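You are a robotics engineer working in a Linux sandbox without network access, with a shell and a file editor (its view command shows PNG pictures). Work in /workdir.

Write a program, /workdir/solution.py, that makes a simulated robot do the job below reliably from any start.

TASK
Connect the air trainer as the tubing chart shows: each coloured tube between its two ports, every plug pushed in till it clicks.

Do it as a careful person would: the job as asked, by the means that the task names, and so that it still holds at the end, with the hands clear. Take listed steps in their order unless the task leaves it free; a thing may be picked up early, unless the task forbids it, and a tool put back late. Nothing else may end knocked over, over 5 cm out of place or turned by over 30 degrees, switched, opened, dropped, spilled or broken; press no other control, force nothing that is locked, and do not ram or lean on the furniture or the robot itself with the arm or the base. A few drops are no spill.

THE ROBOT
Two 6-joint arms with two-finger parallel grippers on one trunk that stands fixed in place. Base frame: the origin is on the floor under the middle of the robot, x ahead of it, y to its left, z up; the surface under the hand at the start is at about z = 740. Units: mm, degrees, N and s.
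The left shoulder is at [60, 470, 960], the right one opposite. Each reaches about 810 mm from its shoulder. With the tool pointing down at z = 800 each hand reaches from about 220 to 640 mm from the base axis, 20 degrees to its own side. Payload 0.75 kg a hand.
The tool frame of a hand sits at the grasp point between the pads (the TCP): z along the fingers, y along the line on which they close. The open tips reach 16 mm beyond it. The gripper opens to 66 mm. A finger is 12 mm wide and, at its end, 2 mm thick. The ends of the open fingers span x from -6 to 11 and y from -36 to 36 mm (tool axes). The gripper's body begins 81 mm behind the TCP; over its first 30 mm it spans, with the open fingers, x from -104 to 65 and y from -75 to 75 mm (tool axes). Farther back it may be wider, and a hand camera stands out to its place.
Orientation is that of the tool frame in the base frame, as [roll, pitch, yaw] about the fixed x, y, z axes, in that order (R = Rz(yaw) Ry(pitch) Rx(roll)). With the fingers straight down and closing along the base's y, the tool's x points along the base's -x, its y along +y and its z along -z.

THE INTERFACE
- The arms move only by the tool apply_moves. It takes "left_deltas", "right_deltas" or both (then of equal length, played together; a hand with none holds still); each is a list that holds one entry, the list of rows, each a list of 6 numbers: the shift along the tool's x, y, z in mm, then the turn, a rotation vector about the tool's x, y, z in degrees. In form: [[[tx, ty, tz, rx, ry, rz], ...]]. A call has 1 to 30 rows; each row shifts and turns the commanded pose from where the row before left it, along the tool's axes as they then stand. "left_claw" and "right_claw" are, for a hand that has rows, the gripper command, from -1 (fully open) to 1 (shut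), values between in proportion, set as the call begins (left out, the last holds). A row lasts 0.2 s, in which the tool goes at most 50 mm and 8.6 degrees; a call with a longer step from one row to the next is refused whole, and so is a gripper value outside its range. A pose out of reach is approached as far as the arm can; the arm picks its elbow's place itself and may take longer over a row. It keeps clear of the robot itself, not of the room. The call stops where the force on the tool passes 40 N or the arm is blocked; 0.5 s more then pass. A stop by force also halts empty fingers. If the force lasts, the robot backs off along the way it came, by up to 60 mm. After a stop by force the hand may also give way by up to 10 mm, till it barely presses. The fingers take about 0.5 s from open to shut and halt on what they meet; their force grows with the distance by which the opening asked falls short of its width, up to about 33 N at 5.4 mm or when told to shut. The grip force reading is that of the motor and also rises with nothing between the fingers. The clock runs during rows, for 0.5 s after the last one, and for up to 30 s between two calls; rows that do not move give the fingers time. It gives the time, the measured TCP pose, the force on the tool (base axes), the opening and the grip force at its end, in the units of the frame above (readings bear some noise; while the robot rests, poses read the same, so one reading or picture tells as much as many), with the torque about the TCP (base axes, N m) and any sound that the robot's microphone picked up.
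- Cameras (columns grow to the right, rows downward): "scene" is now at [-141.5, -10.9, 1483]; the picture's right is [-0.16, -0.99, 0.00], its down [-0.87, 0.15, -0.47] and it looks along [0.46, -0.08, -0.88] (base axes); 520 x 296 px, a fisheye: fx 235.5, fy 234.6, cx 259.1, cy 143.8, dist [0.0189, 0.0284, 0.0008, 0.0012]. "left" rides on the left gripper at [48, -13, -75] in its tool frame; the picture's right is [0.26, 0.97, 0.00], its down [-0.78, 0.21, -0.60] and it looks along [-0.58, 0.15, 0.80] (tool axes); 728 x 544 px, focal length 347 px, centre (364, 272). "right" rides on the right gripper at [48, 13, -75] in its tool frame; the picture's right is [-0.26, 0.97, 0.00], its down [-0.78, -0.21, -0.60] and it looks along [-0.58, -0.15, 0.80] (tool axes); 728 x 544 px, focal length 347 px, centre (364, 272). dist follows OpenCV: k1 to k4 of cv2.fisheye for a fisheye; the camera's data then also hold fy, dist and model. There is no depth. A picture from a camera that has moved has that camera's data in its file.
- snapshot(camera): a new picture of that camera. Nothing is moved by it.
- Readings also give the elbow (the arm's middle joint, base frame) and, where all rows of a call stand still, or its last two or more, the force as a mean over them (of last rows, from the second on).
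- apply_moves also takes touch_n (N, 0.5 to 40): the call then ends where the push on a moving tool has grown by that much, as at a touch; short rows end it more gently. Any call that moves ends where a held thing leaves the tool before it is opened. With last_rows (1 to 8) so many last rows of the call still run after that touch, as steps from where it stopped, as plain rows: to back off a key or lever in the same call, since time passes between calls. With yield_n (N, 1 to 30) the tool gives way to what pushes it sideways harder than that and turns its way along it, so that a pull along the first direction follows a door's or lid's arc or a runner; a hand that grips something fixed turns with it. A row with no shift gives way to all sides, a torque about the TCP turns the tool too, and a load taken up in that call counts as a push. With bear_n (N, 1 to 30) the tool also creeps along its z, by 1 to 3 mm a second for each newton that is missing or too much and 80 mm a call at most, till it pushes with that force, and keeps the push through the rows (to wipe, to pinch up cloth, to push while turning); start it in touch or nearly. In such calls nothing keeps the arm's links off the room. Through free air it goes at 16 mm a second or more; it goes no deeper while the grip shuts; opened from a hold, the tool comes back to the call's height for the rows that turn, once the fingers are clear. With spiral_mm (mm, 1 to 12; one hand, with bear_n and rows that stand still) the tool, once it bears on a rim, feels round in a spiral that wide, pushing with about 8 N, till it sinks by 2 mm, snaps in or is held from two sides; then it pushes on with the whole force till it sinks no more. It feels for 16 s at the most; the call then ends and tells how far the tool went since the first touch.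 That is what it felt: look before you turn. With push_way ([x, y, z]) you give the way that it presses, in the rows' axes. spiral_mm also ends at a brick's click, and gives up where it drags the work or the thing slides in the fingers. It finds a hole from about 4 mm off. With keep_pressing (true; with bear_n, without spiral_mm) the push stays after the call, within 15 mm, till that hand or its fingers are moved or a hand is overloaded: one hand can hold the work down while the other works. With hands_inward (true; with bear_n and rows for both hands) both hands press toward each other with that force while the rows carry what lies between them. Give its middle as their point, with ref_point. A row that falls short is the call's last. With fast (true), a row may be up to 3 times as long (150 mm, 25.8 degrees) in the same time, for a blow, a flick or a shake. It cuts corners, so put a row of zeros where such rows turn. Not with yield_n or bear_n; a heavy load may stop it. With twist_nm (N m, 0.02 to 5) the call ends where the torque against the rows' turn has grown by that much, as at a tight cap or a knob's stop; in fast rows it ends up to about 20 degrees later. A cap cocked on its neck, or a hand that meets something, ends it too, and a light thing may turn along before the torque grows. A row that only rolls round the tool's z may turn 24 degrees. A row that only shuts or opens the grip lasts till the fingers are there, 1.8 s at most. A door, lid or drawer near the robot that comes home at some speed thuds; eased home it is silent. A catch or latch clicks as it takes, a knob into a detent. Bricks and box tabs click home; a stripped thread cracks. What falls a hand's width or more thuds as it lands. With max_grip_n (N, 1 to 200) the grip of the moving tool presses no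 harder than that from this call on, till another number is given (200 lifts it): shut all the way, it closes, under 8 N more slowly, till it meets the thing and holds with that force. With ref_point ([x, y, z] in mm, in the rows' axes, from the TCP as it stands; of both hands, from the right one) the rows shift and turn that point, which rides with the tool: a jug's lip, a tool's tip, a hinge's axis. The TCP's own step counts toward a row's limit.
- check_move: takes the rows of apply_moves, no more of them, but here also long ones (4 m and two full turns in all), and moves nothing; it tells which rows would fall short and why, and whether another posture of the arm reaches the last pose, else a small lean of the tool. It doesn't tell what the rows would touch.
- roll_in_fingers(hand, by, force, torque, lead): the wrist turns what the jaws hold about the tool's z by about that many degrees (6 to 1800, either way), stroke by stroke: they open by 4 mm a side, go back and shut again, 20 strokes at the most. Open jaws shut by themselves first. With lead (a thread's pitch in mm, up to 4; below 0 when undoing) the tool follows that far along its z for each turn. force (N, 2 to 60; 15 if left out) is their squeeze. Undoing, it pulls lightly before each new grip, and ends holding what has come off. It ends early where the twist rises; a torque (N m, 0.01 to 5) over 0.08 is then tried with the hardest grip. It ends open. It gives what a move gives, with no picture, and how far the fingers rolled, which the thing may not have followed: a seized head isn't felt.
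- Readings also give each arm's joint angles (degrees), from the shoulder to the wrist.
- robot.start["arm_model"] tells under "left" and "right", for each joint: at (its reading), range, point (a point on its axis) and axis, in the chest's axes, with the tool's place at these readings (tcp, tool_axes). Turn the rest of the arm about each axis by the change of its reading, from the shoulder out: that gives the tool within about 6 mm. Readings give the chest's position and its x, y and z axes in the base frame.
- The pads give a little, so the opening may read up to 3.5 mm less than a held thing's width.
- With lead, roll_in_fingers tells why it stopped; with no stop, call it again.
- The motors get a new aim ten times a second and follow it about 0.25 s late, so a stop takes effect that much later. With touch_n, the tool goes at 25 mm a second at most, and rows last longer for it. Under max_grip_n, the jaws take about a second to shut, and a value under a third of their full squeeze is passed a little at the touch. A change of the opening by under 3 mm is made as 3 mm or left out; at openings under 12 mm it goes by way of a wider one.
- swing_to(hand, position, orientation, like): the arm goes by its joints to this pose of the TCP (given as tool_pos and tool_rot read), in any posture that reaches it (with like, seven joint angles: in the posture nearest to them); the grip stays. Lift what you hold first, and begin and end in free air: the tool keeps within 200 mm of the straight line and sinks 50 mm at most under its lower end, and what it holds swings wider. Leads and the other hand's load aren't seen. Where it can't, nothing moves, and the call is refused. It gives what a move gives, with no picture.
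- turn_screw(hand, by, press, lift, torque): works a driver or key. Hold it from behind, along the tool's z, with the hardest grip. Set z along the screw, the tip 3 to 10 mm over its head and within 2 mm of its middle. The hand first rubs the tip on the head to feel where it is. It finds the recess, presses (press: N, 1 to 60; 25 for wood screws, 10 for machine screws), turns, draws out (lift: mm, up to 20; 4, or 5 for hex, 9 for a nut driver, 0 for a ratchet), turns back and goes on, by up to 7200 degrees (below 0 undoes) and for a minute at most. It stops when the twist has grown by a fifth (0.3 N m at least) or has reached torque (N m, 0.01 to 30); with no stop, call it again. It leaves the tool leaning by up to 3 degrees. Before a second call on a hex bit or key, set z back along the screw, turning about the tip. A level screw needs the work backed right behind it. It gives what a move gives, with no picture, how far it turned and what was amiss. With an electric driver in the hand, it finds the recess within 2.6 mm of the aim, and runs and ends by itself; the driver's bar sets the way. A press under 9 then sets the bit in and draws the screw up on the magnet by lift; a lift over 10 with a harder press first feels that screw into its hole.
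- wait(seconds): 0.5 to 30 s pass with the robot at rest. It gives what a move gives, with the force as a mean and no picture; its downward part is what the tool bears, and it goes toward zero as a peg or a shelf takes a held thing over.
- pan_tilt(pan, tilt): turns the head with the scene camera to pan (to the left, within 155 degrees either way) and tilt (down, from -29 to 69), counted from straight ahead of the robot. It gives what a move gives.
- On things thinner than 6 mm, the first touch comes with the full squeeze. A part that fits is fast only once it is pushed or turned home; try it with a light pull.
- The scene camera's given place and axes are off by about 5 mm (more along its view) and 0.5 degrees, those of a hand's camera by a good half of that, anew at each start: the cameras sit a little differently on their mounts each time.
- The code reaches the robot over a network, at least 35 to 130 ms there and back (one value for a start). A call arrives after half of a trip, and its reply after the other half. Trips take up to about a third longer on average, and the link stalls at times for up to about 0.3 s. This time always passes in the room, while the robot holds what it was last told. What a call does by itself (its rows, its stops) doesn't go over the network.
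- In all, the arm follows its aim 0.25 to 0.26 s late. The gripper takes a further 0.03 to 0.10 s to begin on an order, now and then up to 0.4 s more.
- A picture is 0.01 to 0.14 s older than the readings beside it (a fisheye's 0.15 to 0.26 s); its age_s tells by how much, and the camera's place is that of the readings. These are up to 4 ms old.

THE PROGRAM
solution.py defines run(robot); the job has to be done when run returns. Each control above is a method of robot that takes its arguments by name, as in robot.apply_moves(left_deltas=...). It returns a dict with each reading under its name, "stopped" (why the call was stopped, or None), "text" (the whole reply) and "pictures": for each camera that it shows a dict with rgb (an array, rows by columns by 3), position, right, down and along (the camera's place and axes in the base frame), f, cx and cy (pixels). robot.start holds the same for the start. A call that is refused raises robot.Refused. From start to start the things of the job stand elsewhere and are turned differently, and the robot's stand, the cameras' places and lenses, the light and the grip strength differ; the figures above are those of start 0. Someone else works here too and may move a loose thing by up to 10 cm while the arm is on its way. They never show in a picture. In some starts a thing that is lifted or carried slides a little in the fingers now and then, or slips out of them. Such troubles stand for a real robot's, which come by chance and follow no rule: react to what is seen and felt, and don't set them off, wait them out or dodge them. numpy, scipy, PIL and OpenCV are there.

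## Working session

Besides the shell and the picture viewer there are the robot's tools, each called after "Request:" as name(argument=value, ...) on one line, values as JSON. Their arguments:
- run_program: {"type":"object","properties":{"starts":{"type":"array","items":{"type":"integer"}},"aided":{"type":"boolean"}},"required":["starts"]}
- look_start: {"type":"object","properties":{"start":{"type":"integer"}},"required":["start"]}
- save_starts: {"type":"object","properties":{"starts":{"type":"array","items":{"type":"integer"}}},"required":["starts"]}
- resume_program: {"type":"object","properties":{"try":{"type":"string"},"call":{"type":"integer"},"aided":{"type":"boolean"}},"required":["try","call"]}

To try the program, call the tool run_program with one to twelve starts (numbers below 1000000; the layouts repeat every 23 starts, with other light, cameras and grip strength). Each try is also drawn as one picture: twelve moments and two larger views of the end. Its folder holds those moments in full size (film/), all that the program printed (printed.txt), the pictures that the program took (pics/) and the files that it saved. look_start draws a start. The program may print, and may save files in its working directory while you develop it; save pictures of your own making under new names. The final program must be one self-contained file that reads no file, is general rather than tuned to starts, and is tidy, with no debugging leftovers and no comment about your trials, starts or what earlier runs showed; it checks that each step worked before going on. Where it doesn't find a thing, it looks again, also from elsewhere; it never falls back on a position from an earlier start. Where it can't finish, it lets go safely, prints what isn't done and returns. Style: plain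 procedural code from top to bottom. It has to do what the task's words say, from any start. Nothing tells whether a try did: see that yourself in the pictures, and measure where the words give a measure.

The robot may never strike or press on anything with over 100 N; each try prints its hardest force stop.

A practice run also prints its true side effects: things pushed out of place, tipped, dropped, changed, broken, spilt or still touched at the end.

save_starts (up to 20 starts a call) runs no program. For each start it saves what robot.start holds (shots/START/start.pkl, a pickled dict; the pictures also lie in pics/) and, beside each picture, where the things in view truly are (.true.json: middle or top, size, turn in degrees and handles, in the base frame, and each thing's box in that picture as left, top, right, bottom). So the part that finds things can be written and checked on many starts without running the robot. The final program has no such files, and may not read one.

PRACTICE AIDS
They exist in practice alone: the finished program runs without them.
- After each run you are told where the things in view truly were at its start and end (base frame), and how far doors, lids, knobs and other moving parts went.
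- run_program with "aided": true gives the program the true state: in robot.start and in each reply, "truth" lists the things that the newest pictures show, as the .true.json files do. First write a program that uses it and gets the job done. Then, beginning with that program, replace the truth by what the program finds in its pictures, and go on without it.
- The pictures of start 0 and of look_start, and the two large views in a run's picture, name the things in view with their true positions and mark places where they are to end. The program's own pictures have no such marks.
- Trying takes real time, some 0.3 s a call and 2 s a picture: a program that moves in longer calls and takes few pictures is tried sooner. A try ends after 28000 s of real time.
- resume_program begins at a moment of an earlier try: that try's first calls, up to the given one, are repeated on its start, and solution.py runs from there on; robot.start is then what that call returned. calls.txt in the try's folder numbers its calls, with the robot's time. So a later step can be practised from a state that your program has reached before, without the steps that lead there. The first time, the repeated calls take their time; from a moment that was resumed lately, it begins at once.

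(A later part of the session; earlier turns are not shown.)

```bash
cd /workdir && cat src/d_see.py
```

```text
# ---------------------------------------------------------------- pictures

def make_view(job, hand, picture):
    arm = job[hand]
    read = compose(read_camera(picture), invert(arm["read_mount"]))
    view = {"hand": hand, "rgb": np.asarray(picture["rgb"], np.float32), "opening": arm["opening"],
            "lens": (picture["f"], np.array([picture["cx"], picture["cy"]]) - 0.5), "layers": {},
            "angles": solve_joints(arm, read, arm["angles"])}
    view["grey"] = view["rgb"].mean(axis=2)
    view["camera"] = true_camera(job, job["errors"], view)[0]
    return view


def snapshot(job, hand):
    return make_view(job, hand, job["robot"].snapshot(camera=hand)["pictures"][hand])


def project(lens, camera, points):
    local = (points - camera[0]) @ camera[1]
    return local[..., :2] / np.maximum(local[..., 2:], 1.0) * lens[0] + lens[1]


def pixel_slope(lens, camera, points):
    """How the pixels of these points change as the camera is nudged: points by 2 by 6."""
    here = project(lens, camera, points)
    return np.stack([(project(lens, nudge(camera, step), points) - here) / 0.01 for step in 0.01 * np.eye(6)], -1)


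def hit_plane(view, pixels, point, normal):
    """Where the rays through these pixels meet a plane, and their depths there."""
    flat = (np.asarray(pixels, float) - view["lens"][1]) / view["lens"][0]
    rays = np.concatenate([flat, np.ones_like(flat[..., :1])], -1) @ view["camera"][1].T
    depth = (point - view["camera"][0]) @ normal / (rays @ normal + 1e-9)
    return view["camera"][0] + rays * depth[..., None], depth


def sample(image, pixels, outside=0.0):
    pixels = np.asarray(pixels, np.float32)
    return cv2.remap(image, pixels[..., 0], pixels[..., 1], cv2.INTER_LINEAR, borderValue=outside)


def outline(pixels, spacing):
    """Spots along the hull of these corners: their weights for each corner, and the outward normals."""
    hull = cv2.convexHull(pixels.astype(np.float32), returnPoints=False)[:, 0]
    weights, normals = [], []
    for first, second in zip(hull, np.roll(hull, -1)):
        along = pixels[second] - pixels[first]
        length = np.hypot(*along)
        if length > 1.5:
            count = max(1, int(length / spacing))
            block = np.zeros((count, len(pixels)))
            block[:, second] = (np.arange(count) + 0.5) / count
            block[:, first] = 1 - block[:, second]
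            weights.append(block)
            normals += [[along[1] / length, -along[0] / length]] * count
    return (np.vstack(weights), np.array(normals)) if weights else (np.zeros((0, len(pixels))), np.zeros((0, 2)))


def in_hull(corners, pixels, margin):
    hull = cv2.convexHull(corners.astype(np.float32))
    return np.array([cv2.pointPolygonTest(hull, (float(u), float(v)), True) > -margin for u, v in pixels], bool)


# ---------------------------------------------------------------- the fingers

def finger_corners(opening, side, length=28.0):
    """The corners of the end of one finger, in the tool's frame."""
    corners = []
    for back in (0.0, length):
        inner = opening / 2 + 0.09 * back
        outer = inner + 1.7 + 0.35 * back
        corners += [(-1.9 - 0.35 * back, side * inner, 15.5 - back), (8.05 + 0.28 * back, side * inner, 15.5 - back),
                    (-1.9 - 0.175 * back, side * outer, 15.5 - back), (8.05 + 0.2 * back, side * outer, 15.5 - back)]
    return np.array(corners)


def measure_mount(job, hand, views):
    """Find where the camera sits on the hand, from the edges of the open fingers."""
    given = job[hand]["read_mount"]
    doubt = np.array([2.5, 2.5, 3.5, 0.1, 0.1, 0.1])
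    found = np.zeros(6)
    for reach in (24, 24, 16, 12, 8, 6, 4, 4):
        mount = nudge(given, found)
        matrix, pull = np.diag(doubt ** -2), -found / doubt ** 2
        offsets = np.arange(-reach, reach + 0.1, 0.25)
        for view, side in itertools.product(views, (1, -1)):
            image = cv2.GaussianBlur(view["grey"] if reach < 6 else 100 * np.log(view["grey"] + 25), (0, 0), 1.0)
            corners = finger_corners(view["opening"], side)
            weights, normals = outline(project(view["lens"], mount, corners), 4.0)
            real = weights[:, :4].any(axis=1)
            points, normals = weights[real] @ corners, normals[real]
            across = sample(image, project(view["lens"], mount, points)[:, None] + normals[:, None] * offsets[:, None])
            rise = across[:, 8:] - across[:, :-8]
            miss = offsets[4:-4][rise.argmax(axis=1)]
            weight = (rise.max(axis=1) > 15) / (1 + (4 * miss / reach) ** 2)
            slope = np.einsum("ni,nij->nj", normals, pixel_slope(view["lens"], mount, points))
            matrix += slope.T @ (slope * weight[:, None])
            pull += slope.T @ (weight * miss)
        found += np.linalg.solve(matrix, pull)
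    job[hand]["mount"] = nudge(given, found)


# ---------------------------------------------------------------- the ports, and the arms' errors

def trainer_pose(errors):
    """The trainer's frame: on the line of the ports, level with the button, with x into the ports."""
    return np.array([520.0, 150.0, TABLE_Z + PORT_HEIGHT]) + errors[:3], turn(0, 0, errors[3])


def port_points(errors):
    return place(trainer_pose(errors), np.outer(PORT_Y, [0, 1, 0]))


def ring_match(image, radius):
    """How much each pixel looks like the middle of a thin bright ring in a dark collar."""
    steps = np.arange(-int(1.8 * radius), int(1.8 * radius) + 1)
    distance = np.hypot(*np.meshgrid(steps, steps)) / radius
    collar = (distance < 1.75).astype(np.float32)
    ring = np.exp(-0.5 * ((distance - 1) / 0.14) ** 2)
    ring = (ring - np.average(ring, weights=collar)) * collar
    total, squares = cv2.filter2D(image, -1, collar), cv2.filter2D(image ** 2, -1, collar)
    spread = np.maximum(squares - total ** 2 / collar.sum(), 0) + 4 * collar.sum()
    return cv2.filter2D(image, -1, ring / np.linalg.norm(ring)) / np.sqrt(spread)


def find_rings(view, pose, half_width, half_height, scales, least=0.72):
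    """The pixels of the rings that show in a rectangle on the y-z plane of this pose."""
    grain = 0.4
    across, up = np.arange(-half_width, half_width, grain), np.arange(-half_height, half_height, grain)
    grid = np.stack(np.broadcast_arrays(0.0, across[None], up[:, None]), -1)
    flat = cv2.GaussianBlur(sample(view["grey"], project(view["lens"], view["camera"], place(pose, grid))), (0, 0), 0.8)
    match = np.max([ring_match(flat, scale * RING_RADIUS / grain) for scale in scales], axis=0)
    peaks = (match == ndimage.maximum_filter(match, 25)) & (match > least)
    pixels = []
    for row, column in np.argwhere(peaks[1:-1, 1:-1]):
        near = match[row:row + 3, column:column + 3]
        fine = [0.5 * (a - c) / min(a - 2 * b + c, -1e-6) for a, b, c in (near[1], near[:, 1])]
        spot = grid[row + 1, column + 1] + grain * np.r_[0, fine]
        pixels.append(project(view["lens"], view["camera"], place(pose, spot)))
    return np.array(pixels).reshape(-1, 2)


def predict_rings(job, errors, view, ports):
    """The pixels of these ports' rings, how they change with the errors, and their own scatter."""
    camera, camera_slope = true_camera(job, errors, view)
    points = port_points(errors)[ports]
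    by_camera = pixel_slope(view["lens"], camera, points)
    slope = by_camera @ camera_slope
    slope[..., :3] = -by_camera[..., :3]
    slope[..., 3] = -np.einsum("nij,nj->ni", by_camera[..., :3], np.cross(UP, points - trainer_pose(errors)[0])) * DEGREE
    slack = by_camera.reshape(-1, 6) * SLACK
    scatter = slack @ slack.T + 0.3 ** 2 * np.eye(len(slack))
    return project(view["lens"], camera, points), slope.reshape(len(slack), -1), scatter


def fit_errors(job, sightings, errors, rounds):
    """The errors that best explain the rings seen, their covariance and the misfit that is left."""
    for _ in range(rounds):
        matrix, pull, misfit = np.diag(DOUBT ** -2), -errors / DOUBT ** 2, np.sum((errors / DOUBT) ** 2)
        for sighting in sightings:
            pixels, slope, scatter = predict_rings(job, errors, sighting, sighting["ports"])
            miss = (sighting["pixels"] - pixels).ravel()
            weight = np.linalg.inv(scatter)
            size = miss @ weight @ miss
            if rounds == 1:
                weight /= max(1.0, size / (3 * len(miss)))
            matrix += slope.T @ weight @ slope
            pull += slope.T @ weight @ miss
            misfit += size
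        errors = errors + np.linalg.solve(matrix, pull)
    return errors, np.linalg.inv(matrix), misfit


def make_sighting(view, ports, pixels):
    return {"hand": view["hand"], "angles": view["angles"], "lens": view["lens"],
            "ports": np.array(ports), "pixels": np.array(pixels)}


def name_rings(job, view, pixels):
    """The longest match of the rings, taken from left to right, with the spacing of the ports."""
    trainer = trainer_pose(job["errors"])
    spots = (hit_plane(view, pixels, trainer[0], trainer[1][:, 0])[0] - trainer[0]) @ trainer[1]
    order = np.argsort(-spots[:, 1])
    pixels, spots = pixels[order], spots[order]
    matches = set()
    for rings in itertools.combinations(range(len(pixels)), 3):
        ends = spots[list(rings)]
        line = np.polyfit(ends[:, 1], ends[:, 2], 1)
        on_line = np.abs(np.polyval(line, spots[:, 1]) - spots[:, 2]) < 2
        if not on_line[list(rings)].all():
            continue
        for ports in itertools.combinations(range(len(PORTS)), 3):
            along = PORT_Y[list(ports)]
            gain, offset, bend = np.linalg.solve(np.c_[ends[:, 1], np.ones(3), -ends[:, 1] * along], along)
            if 0.6 < gain < 1.6 and abs(bend) < 1e-3:
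                gaps = np.abs(((gain * spots[:, 1] + offset) / (1 + bend * spots[:, 1]))[:, None] - PORT_Y)
                good = np.flatnonzero(on_line & (gaps.min(axis=1) < 1.5))
                matches.add((tuple(good), tuple(gaps.argmin(axis=1)[good])))
    for rings, ports in sorted(matches, key=lambda match: -len(match[0]))[:6]:
        if len(rings) >= 5:
            sighting = make_sighting(view, ports, pixels[list(rings)])
            sightings = job["sightings"] + [sighting]
            errors, spread, misfit = fit_errors(job, sightings, job["errors"], 6)
            if misfit < 40 + 5 * sum(len(each["ports"]) for each in sightings):
                job.update(errors=errors, spread=spread, sightings=sightings)
                return True
    return False


def find_trainer(job, view):
    """Look for the whole row of ports in a view, knowing only roughly where it stands."""
    middle, rotation = trainer_pose(job["errors"])
    window = np.array([middle[0], view["camera"][0][1], middle[2]]), rotation
    pixels = find_rings(view, window, 400, 90, (0.72, 0.85, 1.0, 1.17, 1.37), 0.68)
    return 5 <= len(pixels) <= 16 and name_rings(job, view, pixels)


def follow_rings(job, view):
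    """Find the rings of the free ports near where they are expected and refine the errors by them."""
    trainer, points = trainer_pose(job["errors"]), port_points(job["errors"])
    expected, slope, scatter = predict_rings(job, job["errors"], view, np.arange(len(PORTS)))
    scatter = scatter + slope @ job["spread"] @ slope.T
    found = {}
    for port, point in enumerate(points):
        ray = point - view["camera"][0]
        inside = np.all((expected[port] > 8) & (expected[port] < np.array(view["grey"].shape[::-1]) - 8))
        if inside and port not in job["filled"] and ray @ trainer[1][:, 0] > 0.45 * np.linalg.norm(ray):
            pixels = find_rings(view, (point, trainer[1]), 22, 22, (1.0,), 0.8)
            if len(pixels) == 1:
                found[port] = pixels[0]
    while found:
        ports = list(found)
        rows = np.ravel([(2 * port, 2 * port + 1) for port in ports])
        weight = np.linalg.inv(scatter[np.ix_(rows, rows)])
        surprise = weight @ (np.array(list(found.values())) - expected[ports]).ravel() / np.sqrt(np.diag(weight))
        if np.abs(surprise).max() < 6:
            job["sightings"].append(make_sighting(view, ports, list(found.values())))
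            for _ in range(2):
                job["errors"], job["spread"], _ = fit_errors(job, job["sightings"], job["errors"], 1)
            view["camera"] = true_camera(job, job["errors"], view)[0]
            break
        del found[ports[np.abs(surprise).argmax() // 2]]
    view["rings"] = found


def look(job, hand):
    view = snapshot(job, hand)
    follow_rings(job, view)
    return view


# ---------------------------------------------------------------- the plugs

def octagons(*sections):
    """The corners of eight-sided sections of a plug, each given as (x, radius across the flats)."""
    angles = (22.5 + 45 * np.arange(8)) * DEGREE
    return np.vstack([np.c_[np.full(8, x), np.cos(angles), np.sin(angles)] * [1, 1.082 * radius, 1.082 * radius]
                      for x, radius in sections])


BODY = octagons((-BODY_END, 6.5), (1 - BODY_END, PLUG_RADIUS), (BODY_END - 1, PLUG_RADIUS), (BODY_END, 6.5))
FERRULE = octagons((-BODY_END, 4.6), (FERRULE_END, 3.2), (FERRULE_END - 8, 3.0))
NIPPLE = octagons((BODY_END, 3.0), (NIPPLE_END, 3.0))

# Points of a lying plug with weights: its colour shows on the body and the tube, and not round the body.
PATTERN = np.array([(x, y, z, weight / len(xs) / len(ys)) for xs, ys, z, weight in (
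    ((-10, -5, 0, 5, 10), (-5, 0, 5), 0, 1.0), ((-24, -28, -32), (0,), -1.5, 0.5), ((-10, 0, 10), (-10, 10), 0, -0.3),
    ((19, 24), (-5, 0, 5), 0, -0.3), ((-18,), (-6, 6), 0, -0.2)) for x in xs for y in ys])


def colour_layers(view, colour):
    """Where a view shows this colour, how strongly, and the same mask blurred."""
    if "hsv" not in view:
        rgb = cv2.GaussianBlur(view["rgb"], (0, 0), 0.8) / 255
        some = rgb[::4, ::4].reshape(-1, 3)
        cast = some[(np.ptp(some, axis=1) < 0.25 * some.max(axis=1)) & (some.max(axis=1) < 0.95)].mean(axis=0)
        view["hsv"] = cv2.cvtColor(rgb * cast.mean() / cast, cv2.COLOR_RGB2HSV)
    if colour not in view["layers"]:
        low, middle, high = HUES[colour]
        hue, saturation, value = cv2.split(view["hsv"])
        tinted = ((hue - low) % 360 <= high - low) & (value > 0.12)
        mask = tinted & (saturation > 0.36)
        beside = cv2.dilate(mask.astype(np.uint8), np.ones((31, 31), np.uint8)) > 0
        mask |= tinted & beside & (saturation > 0.2) & (saturation * value > 0.07)
        strength = view["rgb"] @ np.cos((middle - np.array([0, 120, 240])) * DEGREE).astype(np.float32)
        mask = mask.astype(np.float32)
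        view["layers"][colour] = mask, strength, cv2.GaussianBlur(mask, (0, 0), 2.5)
    return view["layers"][colour]


def colour_share(view, colour, points):
    """How well each of these points lies in the middle of something of this colour."""
    return sample(colour_layers(view, colour)[2], project(view["lens"], view["camera"], points))


def colour_edges(view, colour, pixels, normals, reach):
    """How far outwards from each pixel the colour ends; NaN where it doesn't end within reach."""
    offsets = np.arange(-reach - 3.5, reach + 3.6, 0.5)
    lines = pixels[:, None] + normals[:, None] * offsets[:, None]
    mask, strength = (sample(layer, lines, np.nan) for layer in colour_layers(view, colour)[:2])
    ends = (mask[:, 7:-8] >= 0.5) & (mask[:, 8:-7] < 0.5)
    nearest = np.where(ends, np.abs(offsets[7:-8]), np.inf).argmin(axis=1) + 7
    near = np.take_along_axis(strength, nearest[:, None] + np.arange(-7, 8), axis=1)
    inner, outer = near[:, :4].mean(axis=1), near[:, -3:].mean(axis=1)
    share = np.clip((near[:, 2:-2] - outer[:, None]) / np.maximum(inner - outer, 1)[:, None], -0.2, 1.2)
    edge = offsets[nearest - 5] - 0.25 + 0.5 * share.sum(axis=1)
    return np.where(ends.any(axis=1) & (inner - outer > 10), edge, np.nan)


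def visible_outline(job, view, plug, held):
    """The points of a plug's outline that neither its metal ends nor the fingers hide, with normals."""
    lens, camera, mount = view["lens"], view["camera"], job[view["hand"]]["mount"]
    weights, normals = outline(project(lens, camera, place(plug, BODY)), 2.5)
    points = weights @ BODY
    pixels = project(lens, camera, place(plug, points))
    hidden = np.any((pixels < 5) | (pixels > np.array(view["grey"].shape[::-1]) - 5), axis=1)
    ahead = (camera[0] - plug[0]) @ plug[1][:, 0]
    if abs(ahead) > BODY_END:
        hidden |= in_hull(project(lens, camera, place(plug, NIPPLE if ahead > 0 else FERRULE)), pixels, 1.0)
    for side in [np.sign(mount[0][1])] if held else (1, -1):
        hidden |= in_hull(project(lens, mount, finger_corners(view["opening"], side, 60.0)), pixels, 2.0)
    return points[~hidden], normals[~hidden], 1 - hidden.mean() if len(hidden) else 0.0


def fit_plug(job, view, colour, guess, doubt, reaches=(8, 6, 4, 3, 3), held=False):
    """Fit a plug's outline to a view; doubt is in the plug's own axes.

    Returns its pose, the share of its visible outline that matches, and the share that is visible."""
    found, doubt = np.zeros(6), np.array(doubt, float)
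    for reach in reaches:
        plug = compose(guess, (found[:3], turn(*found[3:])))
        points, normals, visible = visible_outline(job, view, plug, held)
        if len(points) < 8:
            return plug, 0.0, visible
        camera = compose(invert(guess), view["camera"])
        pixels = project(view["lens"], view["camera"], place(plug, points))
        miss = np.nan_to_num(colour_edges(view, colour, pixels, normals, reach), nan=1e3)
        moved = [project(view["lens"], camera, place((step[:3], turn(*step[3:])), points))
                 for step in found + 0.01 * np.eye(6)]
        slope = np.einsum("ni,jni->nj", normals, (np.array(moved) - pixels) / 0.01)
        weight = (miss < 100) / (1 + (3.5 * miss / reach) ** 2) * (3 / reach) ** 2
        found += np.linalg.solve(slope.T @ (slope * weight[:, None]) + np.diag(doubt ** -2),
                                 slope.T @ (weight * miss) - found / doubt ** 2)
    return compose(guess, (found[:3], turn(*found[3:]))), np.mean(np.abs(miss) < 1.3), visible


def overlap(view, colour, plug):
    """The share of a plug's silhouette that shows this colour."""
    corners = project(view["lens"], view["camera"], place(plug, BODY))
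    hull = cv2.convexHull(np.round(corners).astype(np.int32))
    left, top, width, height = cv2.boundingRect(hull)
    if max(width, height) > 400:
        return 0.0
    shape = cv2.fillConvexPoly(np.zeros((height, width), np.uint8), hull - (left, top), 1)
    pixels = np.argwhere(shape)[:, ::-1] + (left, top)
    return sample(colour_layers(view, colour)[0], pixels[None, ::1 + len(pixels) // 2000]).mean()


def tube_behind(view, colour, plug):
    """How well a view shows the colour broken by a plug's ferrule and going on behind it as the tube."""
    grid = np.stack(np.broadcast_arrays(FERRULE_END - np.arange(-7.0, 12.0)[:, None], np.arange(-3.0, 3.1)[None], 1.0), -1)
    shown = sample(colour_layers(view, colour)[0], project(view["lens"], view["camera"], place(plug, grid)))
    return shown[9:].max(axis=1).mean() * (shown[:9, 2:5].mean(axis=1).min() < 0.5)


def table_height(job):
    return trainer_pose(job["errors"])[0][2] - PORT_HEIGHT


def at_port(job, port, depth, roll):
    """A plug's pose on a port's axis, with its tip so deep in the port."""
    rotation = trainer_pose(job["errors"])[1]
    return port_points(job["errors"])[port] + rotation[:, 0] * (depth - NIPPLE_END), rotation @ turn(roll, 0, 0)


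def seated_plugs(job, colour):
    return [at_port(job, port, SEATED, 0) for port in CHART[colour] if port in job["filled"]]


def plug_seeds(job, view, colour):
    """Points at a lying plug's height, in the open, where a view shows this colour as thick as a plug's body."""
    thickness = cv2.distanceTransform(colour_layers(view, colour)[0].astype(np.uint8), cv2.DIST_L2, 5)
    pixels = np.argwhere(thickness > 3)[:, ::-1]
    points, depth = hit_plane(view, pixels, UP * (table_height(job) + PLUG_RADIUS), UP)
    radius = thickness[pixels[:, 1], pixels[:, 0]] * depth / view["lens"][0] / PLUG_RADIUS
    x, y, _ = place(invert(trainer_pose(job["errors"])), points).T
    good = (radius > 0.62) & (radius < 2.2) & (x < np.where((PORT_Y[-1] - 130 < y) & (y < PORT_Y[0] + 50), 0, 150))
    good &= (points[:, 0] > 150) & (np.linalg.norm(points - view["camera"][0], axis=1) < 480)
    for point, _ in seated_plugs(job, colour):
        apart = np.linalg.norm(pixels - project(view["lens"], view["camera"], point), axis=1)
        good &= apart > 15 * view["lens"][0] / np.linalg.norm(point - view["camera"][0])
    return np.unique(np.round(points[good] / [1.5, 1.5, 0.1]), axis=0) * [1.5, 1.5, 0.1]


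def find_plugs(job, view, colour):
    """The loose plugs of one colour in a view, each as (pose, how well it is seen)."""
    seeds = plug_seeds(job, view, colour)
    if len(seeds) == 0:
        return []
    turns = [turn(0, 0, heading) for heading in range(0, 360, 10)]
    fits = np.stack([colour_share(view, colour, seeds[:, None] + PATTERN[:, :3] @ each.T) @ PATTERN[:, 3]
                     for each in turns], axis=1)
    plugs = []
    for _ in range(6):
        seed, heading = np.unravel_index(fits.argmax(), fits.shape)
        if fits[seed, heading] < 0.55:
            break
        fits[np.linalg.norm(seeds - seeds[seed], axis=1) < PLUGS_APART] = 0
        plug = fit_plug(job, view, colour, (seeds[seed], turns[heading]), (6, 6, 3, 5, 6, 20))[0]
        back = plug[0], plug[1] @ turn(0, 0, 180)
        behind = [tube_behind(view, colour, pose) for pose in (plug, back)]
        plug, match, visible = fit_plug(job, view, colour, (plug, back)[int(behind[1] > behind[0])],
                                        (6, 6, 3, 5, 6, 20), (3, 3))
        apart = all(np.linalg.norm(plug[0] - other[0]) > PLUGS_APART for other, _ in plugs)
        if apart and match > 0.5 and visible > 0.4 and overlap(view, colour, plug) > 0.55:
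            plugs.append((plug, match * visible * (0.3 + abs(behind[0] - behind[1]))))
    return plugs


# ---------------------------------------------------------------- the tubes

def trace_tube(job, view, colour, plug, height, length):
    """Poses 4 mm apart along a plug's tube, taken to lie at this height, as far as it shows or till a seated plug."""
    points = [place(plug, [FERRULE_END, 0, 0])] + [each[0] for each in seated_plugs(job, colour)]
    start, *ends = hit_plane(view, project(view["lens"], view["camera"], np.array(points)), UP * (table_height(job) + height), UP)[0]
    kinks, bends = (each.ravel() for each in np.meshgrid(np.arange(-20.0, 21, 4), np.arange(-6.0, 7)))
    path = [(start, turn(0, 0, heading_of(plug) + 180))]
    while 4 * len(path) <= length and all(np.linalg.norm(path[-1][0] - end) > 16 for end in ends):
        headings = heading_of(path[-1]) + kinks[:, None] + bends[:, None] * np.arange(24)
        steps = 2 * np.stack([np.cos(headings * DEGREE), np.sin(headings * DEGREE), 0 * headings], -1)
        arcs = path[-1][0] + steps.cumsum(axis=1)
        shares = colour_share(view, colour, arcs)
        fits = np.maximum(shares[:, :12].mean(axis=1), shares.mean(axis=1))
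        best = np.argmax(fits - (kinks / 80) ** 2 - (bends / 25) ** 2)
        if fits[best] < 0.25:
            break
        path.append((arcs[best, 1], turn(0, 0, headings[best, 1])))
    return path


def locate_stretch(job, views, colour, stretch):
    """Where two close views show a traced stretch of tube: its shift sideways and its height over the table."""
    middle, rotation = stretch[len(stretch) // 2]
    aside, height = np.meshgrid(np.arange(-28, 28.1, 0.5), np.arange(-15.0, 70, 2))
    shifts = np.outer(aside, rotation[:, 1]) + np.outer(table_height(job) + height - middle[2], UP)
    points = shifts[:, None] + [spot[0] for spot in stretch]
    fits = np.min([colour_share(view, colour, points).mean(axis=1) for view in views], axis=0).reshape(aside.shape)
    best = np.argmax(ndimage.gaussian_filter(fits, (1.5, 4)) - (aside / 60) ** 2 - np.abs(height - TUBE_RADIUS) / 800)
    return (aside.flat[best] * rotation[:, 1], height.flat[best]) if fits.flat[best] > 0.35 else None


def lies_under_tube(view, colour, plug):
    """Whether another tube crosses over a plug's body, so that the fingers would catch it too."""
    pixels = project(view["lens"], view["camera"], place(plug, np.outer(np.arange(-BODY_END, 8), [1, 0, 0])))
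    return sum(sample(colour_layers(view, other)[0], pixels[None]).sum() for other in CHART if other != colour) > 3


def clutter(view, colour, point, depth, width):
    """The share of the table round a point that a view shows covered by tubes of other colours."""
    across = np.stack(np.meshgrid(np.linspace(-1.6, 1.6, 41), np.linspace(-1.6, 1.6, 41), 0.0), -1)[:, :, 0]
    pixels = project(view["lens"], view["camera"], point + across * [depth, width, 0])
    covered = sum(sample(colour_layers(view, other)[0], pixels) for other in CHART if other != colour)
    return np.average(covered, weights=np.exp(-np.sum(across ** 2, axis=-1)))
```

```bash
cd /workdir && cat src/e_survey.py src/f_plan.py
```

```text
# ---------------------------------------------------------------- getting to know the place

def get_bearings(job):
    """Measure the cameras' mounts, find the trainer and learn the errors of both arms."""
    for hand in HANDS:
        side = side_of(hand)
        views = [make_view(job, hand, job["robot"].start["pictures"][hand])]
        for y in (380, 220):
            travel(job, hand, (np.array([370.0, side * y, 900.0]), tool_turn(0, -5)))
            views.append(snapshot(job, hand))
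        measure_mount(job, hand, views)
        for x, y, z, tilt, heading in ((330, 130, 880, 45, 0), (380, 90, 860, 45, 0), (300, 60, 900, 50, -10),
                                       (350, 200, 880, 45, -15), (400, 150, 880, 40, -10)):
            travel(job, hand, (np.array([x, 30 + side * y, z], float), tool_turn(side * heading, tilt)), opening=0)
            if find_trainer(job, snapshot(job, hand)):
                break
        else:
            raise RuntimeError("the trainer's ports aren't in sight")
        outer = port_points(job["errors"])[::side][0]
        for share, back, up, tilt, heading in ((0.0, 130, 70, 30, 0), (0.0, 90, 140, 5, -20), (0.4, 70, 50, 22, 10),
                                               (0.7, 150, 130, 10, 15), (0.9, 120, 60, 15, -15)):
            position = np.array([outer[0] - back, 40 * side + share * (outer[1] - 40 * side), outer[2] + up])
            for step in range(8):
                pose = position + step * np.array([-10, 10 * side, 0]), tool_turn(side * heading, tilt)
                if strain(job, hand, pose) < 6:
                    travel(job, hand, pose, opening=66)
                    look(job, hand)
                    break


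def overlook(job, point, height):
    """A picture of this spot on the table from about this height, by the hand that has it easiest."""
    choices = []
    for hand, heading, tilt, share in itertools.product(HANDS, (0, -30, 30), (-12, 0, 12, 24), (1.0, 0.8)):
        rotation = tool_turn(heading, tilt)
        sight = rotation @ [-0.22, 0.0, 1.0]
        camera = np.r_[point[:2], table_height(job)] + sight / sight[2] * height * share
        pose = camera - rotation @ job[hand]["mount"][0], rotation
        cost = strain(job, hand, pose) + abs(heading) / 20 + (tilt + 12) / 18 + 5 * (1 - share) + job[hand]["parked"]
        choices.append((cost, hand, pose))
    cost, hand, pose = min(choices, key=lambda choice: choice[0])
    if cost == np.inf:
        return None
    travel(job, hand, pose, opening=20)
    return look(job, hand)


def note_view(job, view):
    """Keep where a view shows loose plugs, unless they were seen better before."""
    for colour in CHART:
        if open_ports(job, colour):
            for plug, quality in find_plugs(job, view, colour):
                near = [each for each in job["plugs"][colour] if np.linalg.norm(each[0][0] - plug[0]) < PLUGS_APART]
                if all(quality > each[1] for each in near):
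                    others = [each for each in job["plugs"][colour] if not any(each is other for other in near)]
                    job["plugs"][colour] = sorted(others + [(plug, quality)], key=lambda each: -each[1])


def find_loose(job, colour):
    """Look over the table, first where they were last, till the loose plugs of a tube are seen."""
    wanted, front = len(open_ports(job, colour)), trainer_pose(job["errors"])[0][0]
    hints = job["hints"][colour] + [plug[0] for plug, _ in job["plugs"][colour]]
    middle = hints[0] if hints else port_points(job["errors"])[list(CHART[colour])].mean(axis=0)
    spots = [np.array([x, y, 0.0]) for x in np.arange(front - 70, 200, -110) for y in (-520, -320, -110, 110, 320, 520)]
    spots.sort(key=lambda spot: np.linalg.norm((spot - middle)[:2] * [1.5, 1]))
    job["plugs"][colour], job["hints"][colour], doubted = [], [], []
    for spot in hints[:3] + spots:
        height = 320.0
        while spot is not None:
            view = overlook(job, spot, height)
            if view is not None:
                note_view(job, view)
                show(job, view, colour, 'find')  # DEBUG
            unsure = [plug[0] for plug, quality in job["plugs"][colour][:wanted] if quality < 0.6
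                      and all(np.linalg.norm(plug[0] - other) > 20 for other in doubted)]
            spot, height = unsure[0] if unsure else None, 230.0
            doubted += unsure[:1]
        if sum(quality > 0.3 for _, quality in job["plugs"][colour]) >= wanted:
            break
    return [level(plug) for plug, _ in job["plugs"][colour][:wanted]]


def open_ports(job, colour):
    return [port for port in CHART[colour] if port not in job["filled"]]


def new_job(robot):
    job = {"robot": robot, "errors": np.zeros(len(DOUBT)), "spread": np.diag(DOUBT ** 2), "sightings": [],
           "clicks": 0, "failures": [], "covered": [], "filled": set(), "unsure": set()}
    for notes in ("plugs", "hints", "tries"):
        job[notes] = {colour: [] for colour in CHART}
    for hand in HANDS:
        job[hand] = describe_arm(robot.start, hand)
    return job


# ---------------------------------------------------------------- choosing what to do

def grip_for(tilt):
    """Where a plug taken off the table at this tilt lies in the tool's frame."""
    depth = 15.5 - (6.2 - 5.5 * abs(np.sin(tilt * DEGREE))) / np.cos(tilt * DEGREE)
    return np.array([2.5, 0.0, depth]), tool_turn(0, tilt).T


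def tilt_of(grip):
    return np.arcsin(grip[1][2, 0]) / DEGREE


def level(plug):
    return plug[0], turn(0, 0, heading_of(plug))


def hand_points():
    """Points on the surface of the half-open fingers and the gripper's body."""
    fingers = [(x, y * (14 + 0.6 * back), 15.5 - back) for back in range(0, 97, 12) for y in (-1, -0.5, 0.5, 1)
               for x in (-1.9 - 0.35 * back, 8 + 0.28 * back)]
    around = np.arange(0, 360, 30) * DEGREE
    return np.array(fingers + [(85 * np.cos(a) - 20, 75 * np.sin(a), z) for a in around for z in (-81, -111)])


HAND_POINTS = hand_points()


def pose_cost(job, hand, tool):
    """The strain of a tool pose; infinite where the hand would touch the robot's trunk or the trainer."""
    cost = strain(job, hand, tool)
    if cost == np.inf or place(tool, HAND_POINTS)[:, 0].min() < TRUNK_FRONT:
        return np.inf
    x, y, z = place(compose(invert(trainer_pose(job["errors"])), tool), HAND_POINTS).T
    inside = (x > -6) & (z < -28) | (x > -2) & (z < 12) | (x > 6) & (z < 40) | (x > 18) & (z < 70)
    return np.inf if np.any(inside & (y > -540) & (y < 215)) else cost


def holding_cost(job, hand, plug, grip):
    tool = compose(plug, invert(grip))
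    return pose_cost(job, hand, tool) + 0.3 * strain(job, hand, shifted(tool, z=60))


def wrist_turn(job, hand, first, last):
    """How far the tool turns about the vertical as the joints take it from one pose to another."""
    spins = []
    for tool in (first, last):
        x, y, _ = tool[0] - HAND_LENGTH * tool[1][:, 2] - job[hand]["shoulder"]
        swing = np.arctan2(y, x) / DEGREE
        spins.append(swing + wrap(heading_of(tool) + 180 - swing))
    return spins[1] - spins[0]


def colour_of(port):
    return next(colour for colour in CHART if port in CHART[colour])


def side_of_port(port):
    return 1 if port == CHART[colour_of(port)][0] else -1


def unwound(heading, port):
    """A tube end's heading, counted so that turning it back to zero leaves no loop in the tube."""
    return wrap(heading - 60 * side_of_port(port)) + 60 * side_of_port(port)


def best_roll(job, hand, port, grip):
    """The cost of pushing a plug held like this into a port, and the best roll about its axis for that."""
    tilt = tilt_of(grip)
    if not -3 < tilt < 44:
        return np.inf, 0
    costs = [(holding_cost(job, hand, at_port(job, port, 14, roll), grip)
              + 0.3 * strain(job, hand, compose(at_port(job, port, -50, roll), invert(grip))) + (roll / 14) ** 2, roll)
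             for roll in (0, 10, -10, 20, -20)]
    cost, roll = min(costs)
    return cost + ((tilt - 21) / 8) ** 2, roll


def known_covered(job, plug):
    return any(np.linalg.norm((plug[0] - spot)[:2]) < 7 for spot in job["covered"])


def direct_ways(job, plug, port):
    """The ways, each as (cost, hand, tilt), to take a plug from the table straight to its port."""
    ways = []
    for hand, tilt in itertools.product(HANDS, TILTS):
        grip = grip_for(tilt)
        cost = holding_cost(job, hand, plug, grip) + best_roll(job, hand, port, grip)[0]
        turned = wrist_turn(job, hand, *(compose(pose, invert(grip)) for pose in (plug, at_port(job, port, 0, 0))))
        if cost < np.inf and abs(turned + unwound(heading_of(plug), port)) < 120:
            ways.append((cost + 3 * job["failures"].count((port, hand, tilt)), hand, tilt))
    return ways


def pair_up(job, colour, plugs):
    """Each loose plug with its port. The one that leads as the tube goes to its ports comes first."""
    ports, points = open_ports(job, colour), port_points(job["errors"])
    if len(plugs) < len(ports):
        ports = [ports[int(plugs[0][0][1] > points[ports, 1].mean()) - 1]]
    pairs = list(zip(sorted(plugs, key=lambda plug: -plug[0][1]), ports))
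    return pairs if sum(points[port, 1] - plug[0][1] for plug, port in pairs) > 0 else pairs[::-1]


def lies_badly(job, colour, pairs):
    """Whether a short tube had better be laid out afresh before its first plug is taken."""
    if len(pairs) < 2 or TUBE_LENGTH[colour] > LONGEST_LIFTED:
        return False
    stretch = np.linalg.norm(port_points(job["errors"])[pairs[0][1]] - pairs[1][0][0])
    return stretch > TUBE_LENGTH[colour] + 20 or not all(direct_ways(job, *pair) for pair in pairs)


# ---------------------------------------------------------------- choosing how to shift a tube

FINGERTIPS = np.vstack([finger_corners(10, side)[:4] for side in (1, -1)])
LEANS = sorted(itertools.product(range(-40, 41, 10), range(-30, 31, 10)), key=lambda lean: np.hypot(*lean))


def pinch_pose(job, hand, point, heading, height):
    """The cost and the easiest pose of a hand that pinches a tube of this heading so high over a point."""
    best = np.inf, None
    for tilt, roll in LEANS:
        cost = (tilt / 20) ** 2 + (roll / (10 if height < 5 else 20)) ** 2
        if cost < best[0]:
            rotation = tool_turn(heading, tilt, roll)
            tips = FINGERTIPS @ rotation.T
            tool = np.r_[point[:2] - tips.mean(axis=0)[:2], table_height(job) + height - tips[:, 2].min()], rotation
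            best = min(best, (cost + pose_cost(job, hand, tool), tool), key=lambda each: each[0])
    return best


def place_cost(job, colour, view, path, step):
    """How much speaks against pinching a traced tube at this step: the trainer, other tubes, failed tries."""
    point, failures = path[step][0], job["failures"].count((colour, step // 5))
    if point[0] > trainer_pose(job["errors"])[0][0] - 45 or failures > 1:
        return np.inf
    hidden = colour_share(view, colour, point[None, None]).item() < 0.4
    return 60 * clutter(view, colour, point, 12, 12) + 10 * hidden + 4 * failures


def pinches_at(job, path, step, cost):
    """The ways to pinch a traced tube at this step, for each hand and way round of its fingers."""
    pinches = []
    for hand, flip in itertools.product(HANDS, (0, 180)) if cost < np.inf else ():
        heading = heading_of(path[step]) + flip
        ease, tool = pinch_pose(job, hand, path[step][0], heading, 0)
        if tool is not None:
            pinches.append({"cost": cost + ease, "hand": hand, "flip": flip, "heading": heading, "tool": tool,
                            "step": step, "stretch": path[step - 4:step + 5]})
    return pinches


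def lifting_pinches(job, colour, view, path, port):
    """The best places to lift a tube that was traced from a loose plug.

    A short loose tube is taken by its middle, so that it hangs as a U; otherwise a tube is taken near the plug."""
    length = TUBE_LENGTH[colour]
    liftable = length <= LONGEST_LIFTED and len(open_ports(job, colour)) == 2
    pinches = []
    for step in range(10, len(path) - 4, 2):
        along, heading = 4.0 * step, heading_of(path[step])
        whole = liftable and abs(along - length / 2) < 30
        if whole:
            cost, hang, turned = abs(along - length / 2) / 8, max(along, length - along), wrap(180 - 2 * heading) / 2
        else:
            cost, hang = 12 * liftable + abs(along - 65) / 15 if along < 130 else np.inf, along
            turned = 45 * side_of_port(port) - unwound(heading + 180, port)
        pinches += [dict(pinch, whole=whole, turned=turned, hang=hang + NIPPLE_END - FERRULE_END)
                    for pinch in pinches_at(job, path, step, cost + place_cost(job, colour, view, path, step))]
    pinches.sort(key=lambda pinch: -pinch["cost"])
    return list({(pinch["hand"], pinch["flip"], pinch["whole"]): pinch for pinch in pinches}.values())


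def laying_points(pinch, landing, port):
    """Where the fingertips go, each as (x, y, height), to set a hanging plug on a landing and draw it flat."""
    way = 0.0 if pinch["whole"] else 45 * side_of_port(port) * DEGREE
    run = 0.92 * pinch["hang"] if pinch["whole"] else pinch["hang"] + 8
    first = np.r_[landing[:2], pinch["hang"] - 10]
    last = np.array([landing[0] - run * np.cos(way), landing[1] - run * np.sin(way), 10.0])
    return np.vstack([first + 55 * UP, np.linspace(first, last, 5)])


def landings(job, colour, pinch, port):
    """The places, each with its cost, on which a pinched tube's plug can be set down on the way to its port."""
    ports, front = port_points(job["errors"]), trainer_pose(job["errors"])[0][0]
    target = ports[list(CHART[colour]) if pinch["whole"] else [port], 1].mean()
    fixed = [place(plug, [FERRULE_END, 0, 0]) - table_height(job) * UP for plug in seated_plugs(job, colour)]
    slack = TUBE_LENGTH[colour] - 4 * pinch["step"] - 25
    places = []
    for back, aside in itertools.product((85, 70, 125, 165), sorted(range(-400, 401, 20), key=abs)):
        landing = np.array([front - back, target + aside, table_height(job)])
        cost = abs(aside) / 25 + abs(back - 85) / 20
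        points = laying_points(pinch, landing, port)[[0, -1]]
        if cost > min([each[0] for each in places], default=np.inf) + 6 or points[1, 0] < NEAREST_LAID or any(
                np.linalg.norm(points - end, axis=1).max() > slack for end in fixed):
            continue
        for point in points:
            ease, tool = pinch_pose(job, pinch["hand"], point, pinch["heading"] + pinch["turned"], point[2])
            cost += 0.3 * ease
        if cost < np.inf and abs(wrist_turn(job, pinch["hand"], pinch["tool"], tool) - pinch["turned"]) < 120:
            places.append((cost, landing))
    return sorted(places, key=lambda each: each[0])
```

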